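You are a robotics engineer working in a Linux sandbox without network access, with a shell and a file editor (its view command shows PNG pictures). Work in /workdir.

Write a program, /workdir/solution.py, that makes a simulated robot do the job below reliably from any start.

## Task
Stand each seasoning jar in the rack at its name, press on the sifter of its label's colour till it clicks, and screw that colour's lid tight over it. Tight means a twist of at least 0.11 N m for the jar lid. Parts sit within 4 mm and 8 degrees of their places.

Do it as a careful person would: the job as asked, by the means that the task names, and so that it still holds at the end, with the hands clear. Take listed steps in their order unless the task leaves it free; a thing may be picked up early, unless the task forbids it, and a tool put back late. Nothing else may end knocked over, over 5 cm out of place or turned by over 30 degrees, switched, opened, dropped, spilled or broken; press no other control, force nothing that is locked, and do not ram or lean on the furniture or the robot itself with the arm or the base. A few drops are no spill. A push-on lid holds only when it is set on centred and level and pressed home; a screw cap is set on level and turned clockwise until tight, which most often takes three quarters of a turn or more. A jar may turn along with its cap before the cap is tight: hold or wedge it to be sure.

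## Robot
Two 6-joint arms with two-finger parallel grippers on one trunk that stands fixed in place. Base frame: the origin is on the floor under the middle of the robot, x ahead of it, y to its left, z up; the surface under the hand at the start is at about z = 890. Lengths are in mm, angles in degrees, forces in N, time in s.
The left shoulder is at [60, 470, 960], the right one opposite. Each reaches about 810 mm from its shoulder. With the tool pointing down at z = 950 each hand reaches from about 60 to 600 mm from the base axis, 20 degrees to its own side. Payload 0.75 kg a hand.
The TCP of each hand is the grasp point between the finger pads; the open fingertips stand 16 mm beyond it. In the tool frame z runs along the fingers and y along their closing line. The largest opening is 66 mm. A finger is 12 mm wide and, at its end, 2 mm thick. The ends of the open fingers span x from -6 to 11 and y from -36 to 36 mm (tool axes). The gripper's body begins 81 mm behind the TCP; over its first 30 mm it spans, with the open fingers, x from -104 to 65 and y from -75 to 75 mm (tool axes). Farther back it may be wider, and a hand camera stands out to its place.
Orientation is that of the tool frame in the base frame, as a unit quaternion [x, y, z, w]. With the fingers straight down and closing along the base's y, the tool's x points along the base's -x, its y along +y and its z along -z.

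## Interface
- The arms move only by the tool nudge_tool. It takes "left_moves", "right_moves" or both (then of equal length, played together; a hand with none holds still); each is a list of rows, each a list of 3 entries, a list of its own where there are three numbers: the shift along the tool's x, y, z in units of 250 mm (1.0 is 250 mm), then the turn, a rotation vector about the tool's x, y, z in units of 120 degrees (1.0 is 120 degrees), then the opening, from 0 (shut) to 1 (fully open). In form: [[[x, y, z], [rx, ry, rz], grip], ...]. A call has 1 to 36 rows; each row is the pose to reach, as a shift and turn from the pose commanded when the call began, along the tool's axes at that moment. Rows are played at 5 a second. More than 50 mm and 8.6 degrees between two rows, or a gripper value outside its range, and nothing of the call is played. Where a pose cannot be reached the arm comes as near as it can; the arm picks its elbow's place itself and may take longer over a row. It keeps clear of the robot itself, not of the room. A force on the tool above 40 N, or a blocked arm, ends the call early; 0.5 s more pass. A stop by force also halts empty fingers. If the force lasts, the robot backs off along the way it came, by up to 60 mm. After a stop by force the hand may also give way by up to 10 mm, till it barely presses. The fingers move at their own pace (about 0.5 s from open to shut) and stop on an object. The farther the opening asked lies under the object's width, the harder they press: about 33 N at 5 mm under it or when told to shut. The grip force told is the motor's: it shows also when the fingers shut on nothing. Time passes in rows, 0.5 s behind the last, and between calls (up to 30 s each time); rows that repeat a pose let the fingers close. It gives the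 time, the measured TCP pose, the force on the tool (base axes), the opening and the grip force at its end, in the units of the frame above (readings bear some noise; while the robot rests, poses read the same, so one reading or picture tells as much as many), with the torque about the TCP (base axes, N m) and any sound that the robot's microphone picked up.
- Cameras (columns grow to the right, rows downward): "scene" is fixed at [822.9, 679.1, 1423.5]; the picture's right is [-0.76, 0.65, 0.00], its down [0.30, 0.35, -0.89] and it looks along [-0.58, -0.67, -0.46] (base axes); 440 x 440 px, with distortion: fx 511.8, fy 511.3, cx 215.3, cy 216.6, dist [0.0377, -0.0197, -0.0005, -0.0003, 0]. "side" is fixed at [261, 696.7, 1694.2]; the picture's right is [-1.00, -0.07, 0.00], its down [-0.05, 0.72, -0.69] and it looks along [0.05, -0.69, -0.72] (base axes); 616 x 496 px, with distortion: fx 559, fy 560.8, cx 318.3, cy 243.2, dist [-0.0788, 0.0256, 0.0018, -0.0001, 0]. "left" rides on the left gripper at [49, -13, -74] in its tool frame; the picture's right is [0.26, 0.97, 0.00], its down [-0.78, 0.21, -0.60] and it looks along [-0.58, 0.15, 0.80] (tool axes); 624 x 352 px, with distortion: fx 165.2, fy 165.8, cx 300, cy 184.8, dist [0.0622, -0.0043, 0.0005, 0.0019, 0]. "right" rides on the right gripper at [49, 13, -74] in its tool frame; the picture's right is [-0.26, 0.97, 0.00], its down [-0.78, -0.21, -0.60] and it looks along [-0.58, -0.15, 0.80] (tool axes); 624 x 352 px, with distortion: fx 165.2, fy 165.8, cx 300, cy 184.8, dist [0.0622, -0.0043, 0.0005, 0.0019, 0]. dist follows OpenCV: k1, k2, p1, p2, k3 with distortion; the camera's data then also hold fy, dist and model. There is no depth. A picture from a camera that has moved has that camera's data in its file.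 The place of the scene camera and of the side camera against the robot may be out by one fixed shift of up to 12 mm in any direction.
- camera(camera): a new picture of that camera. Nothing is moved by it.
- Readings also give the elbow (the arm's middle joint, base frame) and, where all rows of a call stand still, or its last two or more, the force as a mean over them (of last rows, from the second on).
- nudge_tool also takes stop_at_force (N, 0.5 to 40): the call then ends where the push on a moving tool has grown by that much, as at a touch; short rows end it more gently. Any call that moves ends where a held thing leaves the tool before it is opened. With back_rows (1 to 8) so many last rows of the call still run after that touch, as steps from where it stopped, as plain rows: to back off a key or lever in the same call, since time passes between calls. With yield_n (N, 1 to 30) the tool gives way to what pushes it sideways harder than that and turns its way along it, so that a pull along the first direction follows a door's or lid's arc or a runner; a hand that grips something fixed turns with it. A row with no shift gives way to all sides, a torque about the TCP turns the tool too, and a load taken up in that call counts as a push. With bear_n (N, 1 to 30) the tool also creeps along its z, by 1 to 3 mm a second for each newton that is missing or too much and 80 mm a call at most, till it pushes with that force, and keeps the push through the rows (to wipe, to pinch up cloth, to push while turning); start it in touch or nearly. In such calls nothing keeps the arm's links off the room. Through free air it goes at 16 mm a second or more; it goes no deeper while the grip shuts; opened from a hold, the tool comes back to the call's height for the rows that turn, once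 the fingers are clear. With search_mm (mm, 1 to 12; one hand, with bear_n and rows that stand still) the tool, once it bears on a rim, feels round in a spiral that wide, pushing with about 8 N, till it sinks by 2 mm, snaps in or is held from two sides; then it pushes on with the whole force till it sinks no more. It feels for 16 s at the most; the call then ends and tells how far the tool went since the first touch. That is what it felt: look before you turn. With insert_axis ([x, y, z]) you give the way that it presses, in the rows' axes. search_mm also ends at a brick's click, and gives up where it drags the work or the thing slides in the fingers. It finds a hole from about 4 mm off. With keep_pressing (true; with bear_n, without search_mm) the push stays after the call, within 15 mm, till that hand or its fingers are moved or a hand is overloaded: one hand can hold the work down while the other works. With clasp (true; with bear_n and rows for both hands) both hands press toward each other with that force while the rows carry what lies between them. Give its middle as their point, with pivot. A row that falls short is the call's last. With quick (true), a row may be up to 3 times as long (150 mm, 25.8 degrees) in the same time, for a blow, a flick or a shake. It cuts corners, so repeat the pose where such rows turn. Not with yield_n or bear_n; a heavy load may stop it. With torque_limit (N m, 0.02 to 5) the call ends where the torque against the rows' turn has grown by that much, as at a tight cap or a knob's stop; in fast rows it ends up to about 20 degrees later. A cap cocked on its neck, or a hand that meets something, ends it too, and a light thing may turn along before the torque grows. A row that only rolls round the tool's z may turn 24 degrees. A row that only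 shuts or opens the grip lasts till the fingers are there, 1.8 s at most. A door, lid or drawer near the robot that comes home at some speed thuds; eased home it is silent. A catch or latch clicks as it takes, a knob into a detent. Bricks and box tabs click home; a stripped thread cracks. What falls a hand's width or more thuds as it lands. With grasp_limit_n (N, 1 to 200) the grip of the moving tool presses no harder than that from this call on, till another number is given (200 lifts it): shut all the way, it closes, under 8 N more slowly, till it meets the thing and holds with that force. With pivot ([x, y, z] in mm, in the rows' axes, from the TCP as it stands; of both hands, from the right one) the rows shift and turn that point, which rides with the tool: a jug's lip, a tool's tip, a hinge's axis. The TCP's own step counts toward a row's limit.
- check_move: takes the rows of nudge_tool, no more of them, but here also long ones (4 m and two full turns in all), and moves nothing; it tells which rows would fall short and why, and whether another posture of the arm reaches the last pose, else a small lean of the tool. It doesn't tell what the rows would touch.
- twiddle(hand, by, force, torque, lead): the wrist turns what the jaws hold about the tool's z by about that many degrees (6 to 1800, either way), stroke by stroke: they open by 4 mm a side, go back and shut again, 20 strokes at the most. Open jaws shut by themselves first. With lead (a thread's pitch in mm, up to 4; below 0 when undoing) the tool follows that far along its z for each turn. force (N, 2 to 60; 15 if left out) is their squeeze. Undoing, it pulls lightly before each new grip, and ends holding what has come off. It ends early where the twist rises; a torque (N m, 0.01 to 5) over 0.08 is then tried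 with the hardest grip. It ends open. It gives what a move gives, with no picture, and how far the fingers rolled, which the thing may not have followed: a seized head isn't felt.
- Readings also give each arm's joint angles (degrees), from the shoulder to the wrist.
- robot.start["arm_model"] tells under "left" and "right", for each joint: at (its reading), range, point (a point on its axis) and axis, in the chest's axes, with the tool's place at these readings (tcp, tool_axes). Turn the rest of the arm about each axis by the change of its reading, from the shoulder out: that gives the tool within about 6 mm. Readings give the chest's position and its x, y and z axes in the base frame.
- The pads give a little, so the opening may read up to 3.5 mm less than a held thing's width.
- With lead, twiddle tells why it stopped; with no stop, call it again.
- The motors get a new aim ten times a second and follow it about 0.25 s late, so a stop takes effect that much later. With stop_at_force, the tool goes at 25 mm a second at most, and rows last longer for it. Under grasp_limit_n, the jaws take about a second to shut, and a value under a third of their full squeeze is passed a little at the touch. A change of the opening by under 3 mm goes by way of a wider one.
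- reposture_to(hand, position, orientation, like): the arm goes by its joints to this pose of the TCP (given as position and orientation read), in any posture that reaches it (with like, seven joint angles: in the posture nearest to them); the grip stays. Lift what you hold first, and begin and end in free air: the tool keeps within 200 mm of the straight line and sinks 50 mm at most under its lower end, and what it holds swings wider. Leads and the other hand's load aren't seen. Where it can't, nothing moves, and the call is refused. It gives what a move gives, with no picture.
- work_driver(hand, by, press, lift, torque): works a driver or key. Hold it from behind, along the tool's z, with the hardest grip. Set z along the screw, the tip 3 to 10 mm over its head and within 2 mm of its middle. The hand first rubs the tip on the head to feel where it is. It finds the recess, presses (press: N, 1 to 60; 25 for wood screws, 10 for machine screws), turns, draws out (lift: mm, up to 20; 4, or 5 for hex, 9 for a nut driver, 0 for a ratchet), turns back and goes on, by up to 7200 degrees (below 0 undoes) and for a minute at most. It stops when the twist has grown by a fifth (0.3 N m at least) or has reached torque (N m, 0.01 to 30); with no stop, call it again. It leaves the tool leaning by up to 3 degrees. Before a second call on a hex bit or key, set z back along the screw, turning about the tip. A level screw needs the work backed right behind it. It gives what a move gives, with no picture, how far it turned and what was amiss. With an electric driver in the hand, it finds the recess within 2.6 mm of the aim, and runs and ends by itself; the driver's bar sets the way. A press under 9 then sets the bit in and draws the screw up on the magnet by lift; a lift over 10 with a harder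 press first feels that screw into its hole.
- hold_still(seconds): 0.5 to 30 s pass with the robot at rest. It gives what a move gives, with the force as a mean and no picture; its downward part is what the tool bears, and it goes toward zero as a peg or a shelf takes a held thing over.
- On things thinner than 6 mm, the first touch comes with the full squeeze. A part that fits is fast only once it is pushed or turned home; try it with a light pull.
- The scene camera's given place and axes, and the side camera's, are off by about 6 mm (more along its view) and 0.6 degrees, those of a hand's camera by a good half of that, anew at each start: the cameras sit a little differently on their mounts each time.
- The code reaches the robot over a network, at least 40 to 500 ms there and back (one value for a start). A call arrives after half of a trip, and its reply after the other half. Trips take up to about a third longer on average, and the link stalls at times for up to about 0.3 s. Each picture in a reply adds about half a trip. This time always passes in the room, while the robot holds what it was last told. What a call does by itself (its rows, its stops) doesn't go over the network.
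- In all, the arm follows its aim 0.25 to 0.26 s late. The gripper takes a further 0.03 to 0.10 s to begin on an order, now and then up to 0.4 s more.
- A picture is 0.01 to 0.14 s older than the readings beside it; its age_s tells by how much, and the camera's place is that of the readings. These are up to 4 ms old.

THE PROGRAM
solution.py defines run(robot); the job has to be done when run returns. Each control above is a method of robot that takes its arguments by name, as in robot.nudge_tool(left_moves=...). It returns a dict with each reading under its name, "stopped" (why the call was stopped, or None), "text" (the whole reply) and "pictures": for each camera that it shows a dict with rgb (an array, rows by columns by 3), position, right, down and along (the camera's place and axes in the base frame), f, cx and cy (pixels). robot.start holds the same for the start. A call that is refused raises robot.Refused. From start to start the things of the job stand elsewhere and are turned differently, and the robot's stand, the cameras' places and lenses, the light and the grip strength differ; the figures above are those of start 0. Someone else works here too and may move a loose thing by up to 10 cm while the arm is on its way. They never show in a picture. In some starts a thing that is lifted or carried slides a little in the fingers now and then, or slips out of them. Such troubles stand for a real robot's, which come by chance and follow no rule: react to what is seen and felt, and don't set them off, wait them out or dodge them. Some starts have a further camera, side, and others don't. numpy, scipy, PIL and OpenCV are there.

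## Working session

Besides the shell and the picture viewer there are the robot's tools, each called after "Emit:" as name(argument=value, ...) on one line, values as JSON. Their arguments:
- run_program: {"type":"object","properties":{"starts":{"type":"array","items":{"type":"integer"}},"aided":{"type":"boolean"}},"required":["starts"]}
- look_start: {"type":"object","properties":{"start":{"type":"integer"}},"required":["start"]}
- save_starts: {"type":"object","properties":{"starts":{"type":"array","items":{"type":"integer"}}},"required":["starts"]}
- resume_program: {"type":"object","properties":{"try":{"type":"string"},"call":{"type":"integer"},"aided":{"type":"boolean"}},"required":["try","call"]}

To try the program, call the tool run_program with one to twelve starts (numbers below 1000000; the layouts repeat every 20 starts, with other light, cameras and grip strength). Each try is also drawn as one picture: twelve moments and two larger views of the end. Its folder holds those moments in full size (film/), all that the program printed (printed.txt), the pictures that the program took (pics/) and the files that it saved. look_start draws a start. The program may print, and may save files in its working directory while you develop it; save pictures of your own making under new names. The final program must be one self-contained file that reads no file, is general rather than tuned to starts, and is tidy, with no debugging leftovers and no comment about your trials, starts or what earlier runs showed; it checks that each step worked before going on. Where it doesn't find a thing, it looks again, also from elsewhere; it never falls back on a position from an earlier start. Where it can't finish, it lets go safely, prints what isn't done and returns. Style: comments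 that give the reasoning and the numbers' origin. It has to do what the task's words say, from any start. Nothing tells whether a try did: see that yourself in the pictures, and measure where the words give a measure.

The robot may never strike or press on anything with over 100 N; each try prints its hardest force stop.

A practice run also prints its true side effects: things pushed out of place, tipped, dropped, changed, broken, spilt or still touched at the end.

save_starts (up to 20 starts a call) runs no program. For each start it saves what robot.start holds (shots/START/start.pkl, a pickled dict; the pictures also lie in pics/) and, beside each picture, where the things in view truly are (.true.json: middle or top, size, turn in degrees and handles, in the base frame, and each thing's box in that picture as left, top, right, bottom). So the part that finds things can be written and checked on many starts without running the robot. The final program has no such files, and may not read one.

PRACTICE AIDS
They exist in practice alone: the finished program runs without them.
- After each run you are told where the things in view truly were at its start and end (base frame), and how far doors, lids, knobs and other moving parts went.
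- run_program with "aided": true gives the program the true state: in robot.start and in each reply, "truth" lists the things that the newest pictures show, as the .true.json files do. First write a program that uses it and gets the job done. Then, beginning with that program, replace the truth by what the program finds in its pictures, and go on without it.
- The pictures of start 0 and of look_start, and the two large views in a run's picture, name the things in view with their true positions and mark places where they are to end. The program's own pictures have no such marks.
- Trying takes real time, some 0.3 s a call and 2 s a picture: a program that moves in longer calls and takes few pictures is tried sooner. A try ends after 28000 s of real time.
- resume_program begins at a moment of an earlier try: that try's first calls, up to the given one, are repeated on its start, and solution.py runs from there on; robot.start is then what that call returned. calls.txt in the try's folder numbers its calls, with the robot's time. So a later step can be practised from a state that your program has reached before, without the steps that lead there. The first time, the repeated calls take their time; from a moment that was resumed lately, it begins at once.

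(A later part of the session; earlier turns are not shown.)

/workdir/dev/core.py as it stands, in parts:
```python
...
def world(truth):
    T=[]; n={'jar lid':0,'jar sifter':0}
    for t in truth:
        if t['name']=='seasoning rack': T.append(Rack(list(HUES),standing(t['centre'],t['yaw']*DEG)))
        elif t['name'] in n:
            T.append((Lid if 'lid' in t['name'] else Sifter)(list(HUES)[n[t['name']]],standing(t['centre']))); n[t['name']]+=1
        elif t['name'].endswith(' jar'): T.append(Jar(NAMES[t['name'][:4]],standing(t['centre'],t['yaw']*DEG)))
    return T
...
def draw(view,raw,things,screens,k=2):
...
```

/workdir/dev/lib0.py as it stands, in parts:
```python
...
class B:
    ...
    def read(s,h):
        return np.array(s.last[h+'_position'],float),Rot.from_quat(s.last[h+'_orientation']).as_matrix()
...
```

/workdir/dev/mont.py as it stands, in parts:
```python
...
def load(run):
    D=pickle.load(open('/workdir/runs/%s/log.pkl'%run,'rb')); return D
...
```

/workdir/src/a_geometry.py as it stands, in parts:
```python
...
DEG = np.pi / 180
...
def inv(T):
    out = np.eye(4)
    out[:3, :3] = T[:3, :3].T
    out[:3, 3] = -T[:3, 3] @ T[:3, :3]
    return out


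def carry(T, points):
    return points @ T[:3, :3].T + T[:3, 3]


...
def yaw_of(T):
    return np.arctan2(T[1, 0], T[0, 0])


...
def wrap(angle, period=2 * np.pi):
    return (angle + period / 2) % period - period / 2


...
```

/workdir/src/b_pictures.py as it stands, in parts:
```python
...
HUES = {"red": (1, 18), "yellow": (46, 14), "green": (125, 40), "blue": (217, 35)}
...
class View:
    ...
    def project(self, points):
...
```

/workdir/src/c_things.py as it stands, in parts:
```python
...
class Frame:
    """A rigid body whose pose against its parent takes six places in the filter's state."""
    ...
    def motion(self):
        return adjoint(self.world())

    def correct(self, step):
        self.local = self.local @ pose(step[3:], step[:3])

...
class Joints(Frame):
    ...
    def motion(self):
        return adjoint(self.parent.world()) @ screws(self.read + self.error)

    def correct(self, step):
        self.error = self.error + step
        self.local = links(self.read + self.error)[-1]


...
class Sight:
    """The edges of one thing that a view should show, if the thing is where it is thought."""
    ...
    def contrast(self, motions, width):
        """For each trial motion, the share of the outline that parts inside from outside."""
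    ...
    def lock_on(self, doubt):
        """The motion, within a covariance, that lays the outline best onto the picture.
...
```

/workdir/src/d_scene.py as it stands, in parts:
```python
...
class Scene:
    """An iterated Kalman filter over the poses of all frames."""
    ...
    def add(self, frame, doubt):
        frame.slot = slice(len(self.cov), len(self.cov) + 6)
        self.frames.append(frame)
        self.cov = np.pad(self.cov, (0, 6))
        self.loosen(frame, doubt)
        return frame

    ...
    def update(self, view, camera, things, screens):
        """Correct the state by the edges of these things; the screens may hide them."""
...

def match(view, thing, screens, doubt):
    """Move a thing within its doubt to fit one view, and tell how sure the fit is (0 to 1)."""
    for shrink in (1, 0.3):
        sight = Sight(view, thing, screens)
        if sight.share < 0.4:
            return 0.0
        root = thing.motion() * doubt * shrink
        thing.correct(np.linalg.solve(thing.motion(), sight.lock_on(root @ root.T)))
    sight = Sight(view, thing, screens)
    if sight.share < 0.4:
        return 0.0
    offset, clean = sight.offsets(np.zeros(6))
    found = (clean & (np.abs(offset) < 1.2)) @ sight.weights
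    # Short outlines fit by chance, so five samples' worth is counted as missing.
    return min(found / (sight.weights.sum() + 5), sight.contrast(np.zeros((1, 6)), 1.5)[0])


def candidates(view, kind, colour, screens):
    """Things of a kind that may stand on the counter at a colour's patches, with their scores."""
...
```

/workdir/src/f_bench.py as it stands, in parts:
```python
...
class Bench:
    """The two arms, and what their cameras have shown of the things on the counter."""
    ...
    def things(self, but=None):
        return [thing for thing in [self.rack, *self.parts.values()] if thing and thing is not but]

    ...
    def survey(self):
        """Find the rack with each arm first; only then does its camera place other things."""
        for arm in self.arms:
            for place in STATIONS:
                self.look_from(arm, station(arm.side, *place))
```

```bash
cd /workdir; cat > dev/replay.py <<'E'
exec(open('/workdir/dev/core.py').read())
class End(Exception): pass
class Replay:
    class Refused(Exception): pass
    def __init__(s,run):
        D=pickle.load(open('/workdir/runs/%s/log.pkl'%run,'rb')); s.start=D['start']; s.old=D['log']; s.n=0; s.last_truth=s.start.get('truth'); s.log=[]
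    def __getattr__(s,name):
        def call(**kw):
            if s.n>=len(s.old): raise End()
            e=s.old[s.n]
            if e[0]!=name: print('diverged at',s.n,e[0],name); raise End()
            s.n+=1; s.log.append(e)
            c=dict(e[2]); c['pictures']={k:dict(p,rgb=cv2.imdecode(p['png'],1)) for k,p in c.get('pictures',{}).items()}
            s.last_truth=c.get('truth',s.last_truth); return c
        return call
LAY=pickle.load(open('/workdir/dev/lay.pkl','rb'))
E
cat > dev/s2.py <<'E'
exec(open('/workdir/dev/replay.py').read())
_c=candidates; stats=[]
def candidates(view,kind,colour,screens):
    out=list(_c(view,kind,colour,screens))
    for sc,t in out:
        d=np.linalg.norm(t.world()[:2,3]-W[str(t)].world()[:2,3]); stats.append((kind.__name__,colour,sc,d))
    return out
_r=rack_candidates
def rack_candidates(view,screens):
    out=list(_r(view,screens)); print('  racks',sorted([round(float(s),2) for s,_ in out])[::-1],end=''); return out
for run in sys.argv[1:]:
    r=Replay(run); k=int(run.split('start')[1])%20; W={str(t):t for t in world(LAY[k])}
    b=Bench(r); b.survey(); print()
    E=[]
    for t in b.things():
        w=W[str(t)].world(); e=t.world()[:2,3]-w[:2,3]; E.append(e)
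    E=np.array(E); print(run,'mean',E.mean(0),'max dev',np.abs(E-E.mean(0)).max(0),'yaw',[round(float(wrap(yaw_of(t.world())-yaw_of(W[str(t)].world()),np.pi/2)/DEG),1) for t in b.things() if isinstance(t,(Jar,Rack))])
for kind in ('Jar','Sifter','Lid'):
    for c in HUES:
        g=np.array([s[2] for s in stats if s[0]==kind and s[1]==c and s[3]<4]); f=np.array([s[2] for s in stats if s[0]==kind and s[1]==c and s[3]>=8])
        print(kind,c,'true',len(g),np.percentile(g,[10,50,90]) if len(g) else '','false',len(f),np.sort(f)[::-1][:4])
E
python3 dev/s2.py 012_start10{0,1,2,3,4,5}
```

```text
  racks [0.75, 0.47]  racks [0.83, 0.41]
012_start100 mean [7.41 1.09] max dev [114.56 178.62] yaw [-0.5, 0.5, 1.4, 4.0, -0.6]
  racks [0.7, 0.61, 0.34, 0.32]  racks [0.59, 0.25]
012_start101 mean [1.19 2.05] max dev [111.97 206.44] yaw [0.4, -1.0, 0.3, 0.6, 0.2]
  racks [0.93, 0.54]  racks [0.59, 0.48]
012_start102 mean [-1.84 -3.01] max dev [107.79 217.6 ] yaw [-0.0, -0.8, -2.2, -2.0, 0.7]
  racks [0.65, 0.34, 0.15, 0.1]  racks [0.83, 0.45, 0.1, 0.1]
012_start103 mean [9.   0.56] max dev [ 89.3  226.63] yaw [0.5, 0.3, -0.3, 1.8, 2.0]
  racks [0.84, 0.47]  racks [0.84, 0.45]
012_start104 mean [-3.17  2.78] max dev [ 75.36 281.24] yaw [0.6, -1.0, 0.8, 3.5, 5.2]
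  racks [0.62, 0.17]  racks []  racks [0.71, 0.59, 0.39, 0.38]
012_start105 mean [-2.13 -1.98] max dev [112.66 211.41] yaw [-0.1, -0.3, -0.4, -0.0, 1.4]
Jar red true 14 [0.33 0.44 0.58] false 129 [0.73 0.73 0.69 0.64]
Jar yellow true 11 [0.29 0.56 0.74] false 199 [0.6  0.57 0.56 0.56]
Jar green true 23 [0.31 0.4  0.59] false 112 [0.7  0.67 0.67 0.67]
Jar blue true 15 [0.31 0.58 0.76] false 232 [0.74 0.65 0.62 0.61]
Sifter red true 0  false 20 [0.86 0.85 0.85 0.84]
Sifter yellow true 1 [0.8 0.8 0.8] false 35 [0.81 0.74 0.7  0.64]
Sifter green true 0  false 31 [0.84 0.82 0.82 0.71]
Sifter blue true 0  false 16 [0.77 0.75 0.72 0.72]
Lid red true 1 [0.9 0.9 0.9] false 105 [0.9  0.89 0.82 0.42]
Lid yellow true 1 [0.85 0.85 0.85] false 86 [0.89 0.88 0.84 0.84]
Lid green true 0  false 65 [0.88 0.87 0.84 0.84]
Lid blue true 0  false 87 [0.88 0.88 0.86 0.84]
```

```bash
cd /workdir; cat > dev/s2.py <<'E'
exec(open('/workdir/dev/replay.py').read())
_c=candidates; stats=[]; ims=[]
def candidates(view,kind,colour,screens):
    out=list(_c(view,kind,colour,screens))
    for sc,t in out: cur.append((kind.__name__,colour,sc,str(t),inv(b.rack.world())@t.world()))
    return out
_r=rack_candidates
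def rack_candidates(view,screens):
    out=sorted(_r(view,screens),key=lambda f:-f[0]); print('  racks',[(round(float(s),2),round(float(Sight(view,t,screens).share),2)) for s,t in out[:2]],end='')
    if out and out[0][0]<.72:
        for s,t in out[:2]: ims.append(draw(view,np.clip(view.rgb*200,0,255).astype(np.uint8),[t],screens)[:400,100:900])
    return out
for run in sys.argv[1:]:
    r=Replay(run); W={str(t):t for t in world(r.start['truth'])}; cur=[]
    b=Bench(r); b.survey(); print()
    E=[]
    for t in b.things():
        w=W[str(t)].world(); e=t.world()[:2,3]-w[:2,3]; E.append(e)
    for k,c,sc,n,T in cur: stats.append((k,c,sc,np.linalg.norm((b.rack.world()@T)[:2,3]-W[n].world()[:2,3])))
    E=np.array(E); print(run,'mean',E.mean(0),'max dev',np.abs(E-E.mean(0)).max(0),'yaw',[round(float(wrap(yaw_of(t.world())-yaw_of(W[str(t)].world()),np.pi/2)/DEG),1) for t in b.things() if isinstance(t,(Jar,Rack))])
for kind in ('Jar','Sifter','Lid'):
    for c in HUES:
        g=np.array([s[2] for s in stats if s[0]==kind and s[1]==c and s[3]<8]); f=np.array([(s[2],s[3]) for s in stats if s[0]==kind and s[1]==c and s[3]>=8])
        print(kind,c,'true',len(g),np.percentile(g,[10,50,90]) if len(g) else '','false',len(f),f[np.argsort(-f[:,0])[:4]].ravel())
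if ims: cv2.imwrite('/tmp/m.png',np.vstack([np.hstack(ims[i:i+2]) for i in range(0,min(len(ims),6)-1,2)]))
E
python3 dev/s2.py 012_start10{0,1,2,3,4,5}
```

```text
  racks [(0.75, 1.0), (0.47, 1.0)]  racks [(0.83, 1.0), (0.41, 1.0)]
012_start100 mean [7.41 1.09] max dev [2.19 3.78] yaw [-0.5, 0.5, 1.4, 4.0, -0.6]
  racks [(0.7, 0.93), (0.61, 0.94)]  racks [(0.59, 0.9), (0.25, 1.0)]
012_start101 mean [1.19 2.05] max dev [1.44 1.44] yaw [0.4, -1.0, 0.3, 0.6, 0.2]
  racks [(0.93, 1.0), (0.54, 0.99)]  racks [(0.59, 1.0), (0.48, 0.91)]
012_start102 mean [-1.84 -3.01] max dev [0.85 0.67] yaw [-0.0, -0.8, -2.2, -2.0, 0.7]
  racks [(0.65, 1.0), (0.34, 1.0)]  racks [(0.83, 1.0), (0.45, 1.0)]
012_start103 mean [9.08 0.72] max dev [1.   2.47] yaw [0.5, 0.3, -0.3, 1.8, 2.0]
  racks [(0.84, 1.0), (0.47, 1.0)]  racks [(0.84, 1.0), (0.45, 0.99)]
012_start104 mean [-3.17  2.78] max dev [3.78 1.43] yaw [0.6, -1.0, 0.8, 3.5, 5.2]
  racks [(0.62, 0.84), (0.17, 0.92)]  racks []  racks [(0.71, 1.0), (0.59, 1.0)]
012_start105 mean [-2.05 -1.75] max dev [1.4  2.09] yaw [-0.1, -0.3, -0.4, -0.0, 1.4]
Jar red true 26 [0.32 0.45 0.58] false 130 [0.73 8.3  0.69 8.57 0.64 9.87 0.57 8.07]
Jar yellow true 25 [0.   0.44 0.7 ] false 197 [  0.6  302.66   0.57   8.63   0.56   9.11   0.56   8.94]
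Jar green true 33 [0.28 0.41 0.65] false 111 [0.7  9.27 0.67 9.05 0.67 9.63 0.67 9.3 ]
Jar blue true 72 [0.14 0.41 0.64] false 198 [0.61 9.   0.61 8.66 0.61 8.37 0.61 8.39]
Sifter red true 5 [0.66 0.84 0.86] false 15 [  0.85   8.85   0.31 306.56   0.28 278.32   0.28 282.72]
Sifter yellow true 6 [0.64 0.72 0.81] false 31 [  0.35 294.83   0.29 254.19   0.24 315.69   0.22 185.7 ]
Sifter green true 5 [0.57 0.82 0.83] false 27 [  0.71   9.94   0.34  73.38   0.3  517.5    0.29  98.84]
Sifter blue true 8 [0.   0.7  0.76] false 9 [  0.14 132.32   0.13 176.59   0.12 114.57   0.11 137.39]
Lid red true 5 [0.79 0.89 0.9 ] false 103 [  0.82  10.98   0.42 286.11   0.39 576.23   0.37 629.63]
Lid yellow true 4 [0.81 0.85 0.88] false 83 [  0.88  10.27   0.84   8.45   0.37 586.29   0.36 352.04]
Lid green true 6 [0.4  0.85 0.87] false 60 [ 0.84 10.33  0.3  94.42  0.27 86.03  0.2  61.97]
Lid blue true 4 [0.6  0.87 0.88] false 84 [  0.84   9.93   0.79   8.53   0.35 434.38   0.31 328.51]
```

View /tmp/m.png

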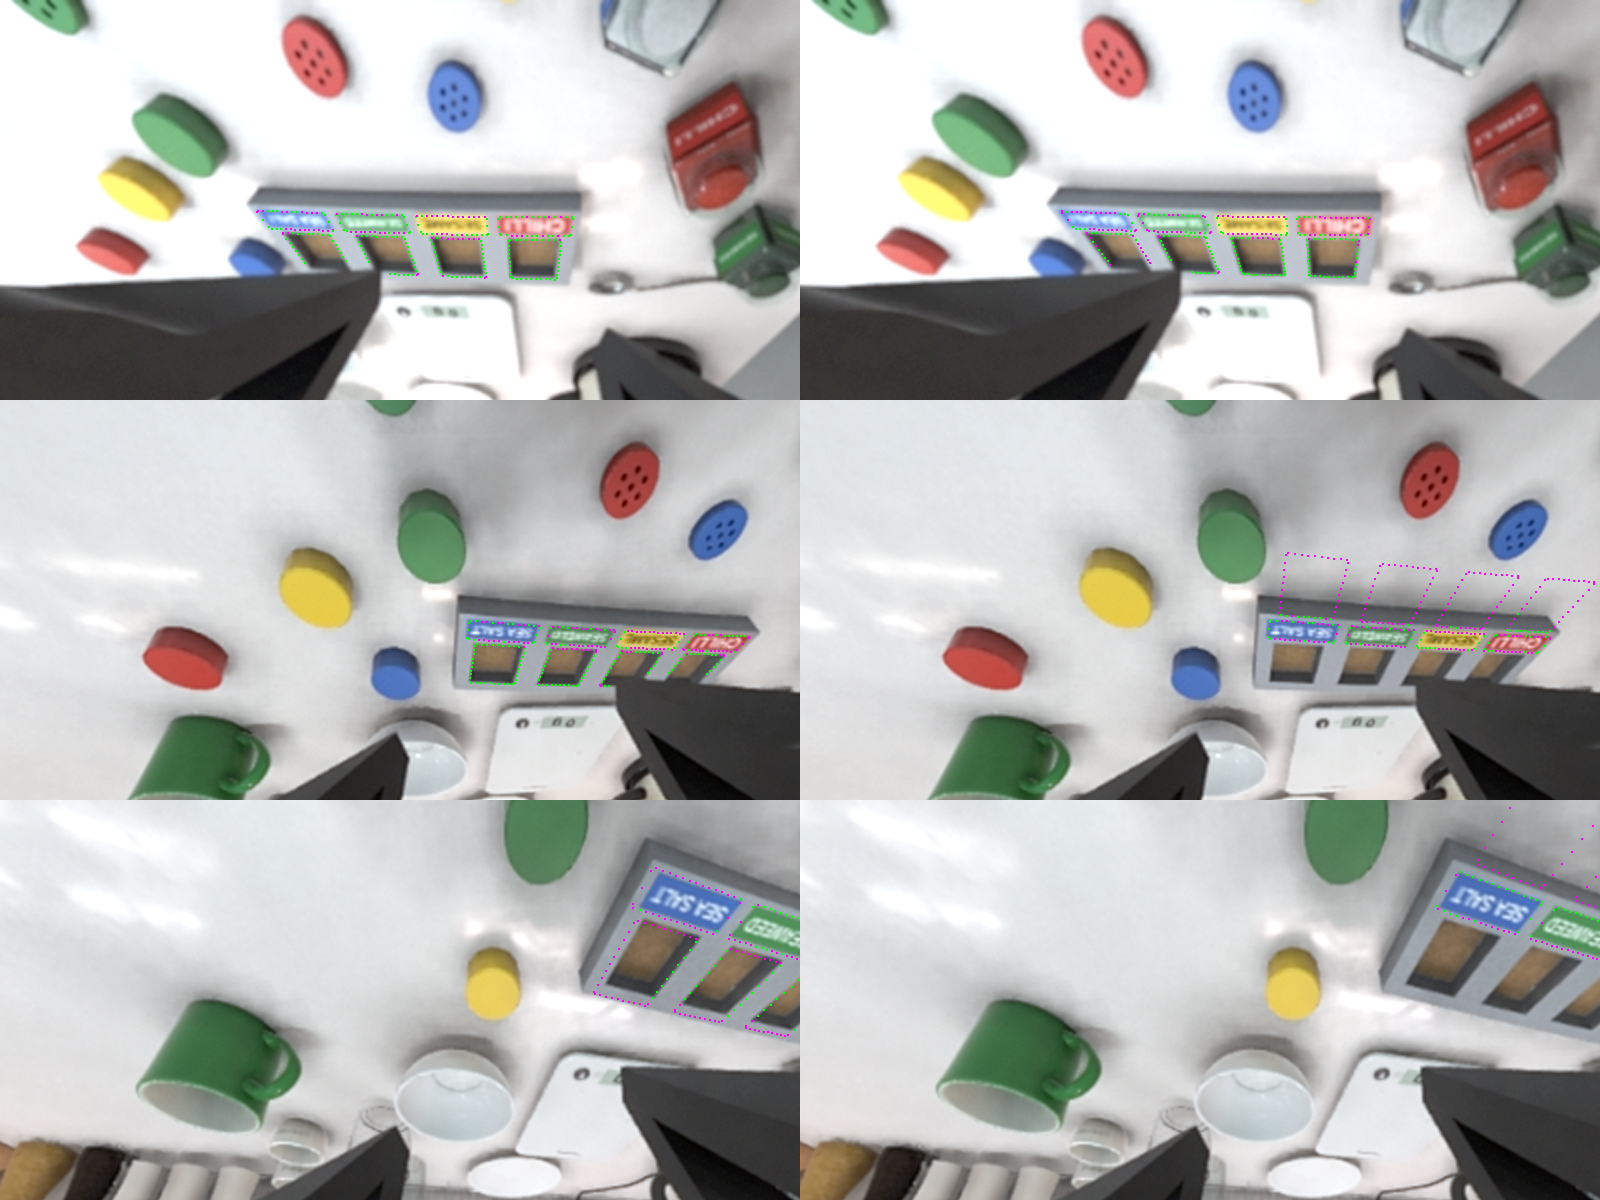

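```bash
cd /workdir; python3 - <<'E'
p='src/d_scene.py'
s=open(p).read()
a=s.index('def match('); b=s.index('def candidates(')
s=s[:a]+'''def match(view, thing, screens, doubt):
    """Move a thing within its doubt to fit one view, and tell how sure the fit is (0 to 1)."""
    sight = Sight(view, thing, screens)
    if sight.share < 0.4:
        return 0.0
    root = thing.motion() * doubt
    thing.correct(np.linalg.solve(thing.motion(), sight.lock_on(root @ root.T)))
    trial = Scene()
    trial.update(view, Frame(None, view.pose), [trial.add(thing, 0.4 * doubt)], screens)
    sight = Sight(view, thing, screens)
    if sight.share < 0.4:
        return 0.0
    # Short outlines fit by chance, so five samples' worth is counted as missing.
    found = thing.seen / (1 + 5 / sight.weights.sum())
    return min(found, sight.contrast(np.zeros((1, 6)), 1.5)[0])


'''+s[b:]
open(p,'w').write(s)
p='dev/s2.py'
s=open(p).read()
s=s.replace("W[n].world()[:2,3])))","W[n].world()[:2,3]-np.mean(E,0))))").replace('s[3]<8','s[3]<6').replace('s[3]>=8','s[3]>=6')
open(p,'w').write(s)
E
time python3 dev/s2.py 012_start10{0,1,2,3,4,5}
```

```text
  racks [(0.86, 1.0), (0.44, 1.0)]  racks [(0.86, 1.0), (0.46, 1.0)]
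012_start100 mean [6.73 1.11] max dev [1.79 2.73] yaw [-0.5, 0.4, -0.5, 2.3, -0.6]
  racks [(0.68, 0.94), (0.66, 0.93)]  racks [(0.62, 0.9), (0.27, 1.0)]
012_start101 mean [0.8  2.19] max dev [2.49 1.3 ] yaw [0.4, -1.0, 0.2, -1.1, 0.4]
  racks [(0.91, 1.0), (0.53, 1.0)]  racks [(0.62, 1.0), (0.44, 0.91)]
012_start102 mean [-1.25 -1.51] max dev [1.24 0.92] yaw [0.0, 0.3, -0.5, -0.2, 0.6]
  racks [(0.72, 1.0), (0.32, 1.0)]  racks [(0.84, 1.0), (0.45, 1.0)]
012_start103 mean [9.33 0.89] max dev [1.3  0.96] yaw [0.5, -0.3, 0.1, -0.4, 0.4]
  racks [(0.85, 1.0), (0.45, 1.0)]  racks [(0.86, 1.0), (0.47, 0.99)]
012_start104 mean [-2.    2.24] max dev [3.4  1.51] yaw [0.6, 0.2, 0.7, 3.3, 2.3]
  racks [(0.65, 0.84), (0.17, 0.92)]  racks []  racks [(0.73, 1.0), (0.64, 1.0)]
012_start105 mean [-1.72 -1.34] max dev [1.29 1.95] yaw [-0.1, -0.5, -0.0, 0.4, 0.6]
Jar red true 30 [0.44 0.49 0.69] false 96 [  0.52 120.05   0.49 116.11   0.47 141.41   0.43 304.1 ]
Jar yellow true 38 [0.16 0.43 0.65] false 172 [  0.71 300.7    0.67 300.54   0.63 300.72   0.63 300.6 ]
Jar green true 42 [0.33 0.49 0.73] false 108 [  0.46 525.25   0.45 446.64   0.43 475.17   0.43 474.49]
Jar blue true 95 [0.17 0.43 0.74] false 181 [  0.53 334.33   0.51 373.04   0.5  334.35   0.48 334.97]
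Sifter red true 6 [0.75 0.85 0.86] false 14 [  0.28 305.01   0.24 309.64   0.22 280.98   0.21 290.29]
Sifter yellow true 7 [0.39 0.74 0.79] false 30 [  0.37 250.85   0.32 313.18   0.31 292.01   0.25 245.16]
Sifter green true 6 [0.75 0.82 0.84] false 26 [  0.34 516.66   0.32  73.31   0.3  511.75   0.29  99.2 ]
Sifter blue true 8 [0.   0.72 0.81] false 9 [  0.11 112.67   0.1  174.55   0.08 133.97   0.08 139.01]
Lid red true 6 [0.78 0.89 0.9 ] false 102 [  0.47 628.38   0.41 311.85   0.4  288.44   0.4  573.79]
Lid yellow true 6 [0.81 0.87 0.89] false 81 [  0.36 578.63   0.35 551.75   0.3  571.28   0.28 584.38]
Lid green true 7 [0.47 0.84 0.87] false 59 [  0.41  63.37   0.38 100.36   0.35  88.39   0.21 572.16]
Lid blue true 6 [0.83 0.86 0.89] false 82 [  0.42 329.61   0.42 397.29   0.41 320.94   0.36 350.55]
real	0m33.865s
user	0m45.419s
sys	0m0.456s
```

```bash
cd /workdir; cat > dev/s3.py <<'E'
exec(open('/workdir/dev/replay.py').read())
_c=candidates; ims=[]
def crop(view,t,screens,txt):
    im=draw(view,np.clip(view.rgb*200,0,255).astype(np.uint8),[t],screens,3); c=(view.project(carry(t.world(),np.array([[0,0,t.height/2]])))[0]*3).astype(int)
    im=cv2.copyMakeBorder(im,300,300,300,300,0); c=np.clip(c,-100,(1900,1100)); im=im[c[1]+180:c[1]+420,c[0]+180:c[0]+420].copy(); cv2.putText(im,txt,(2,16),0,.5,(255,0,0),2); return im
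def candidates(view,kind,colour,screens):
    out=list(_c(view,kind,colour,screens))
    if kind is Jar and out:
        d=lambda t:np.linalg.norm(t.world()[:2,3]-W[str(t)].world()[:2,3])
        for grp,lim in (([o for o in out if d(o[1])>16],(.45,1)),([o for o in out if d(o[1])<16],(.01,.5))):
            if grp:
                sc,t=max(grp,key=lambda o:o[0])
                if lim[0]<sc<lim[1]: ims.append(crop(view,t,screens,'%s %.2f d%d'%(colour,sc,d(t))))
    return out
for run in sys.argv[1:]:
    r=Replay(run); W={str(t):t for t in world(r.start['truth'])}
    b=Bench(r); b.survey()
ims=ims[:24]
while len(ims)%6: ims.append(ims[0]*0)
cv2.imwrite('/tmp/m.png',np.vstack([np.hstack(ims[i:i+6]) for i in range(0,len(ims),6)]))
E
python3 dev/s3.py 012_start10{0,1,2,3,4,5}
```

```text
(no output)
```

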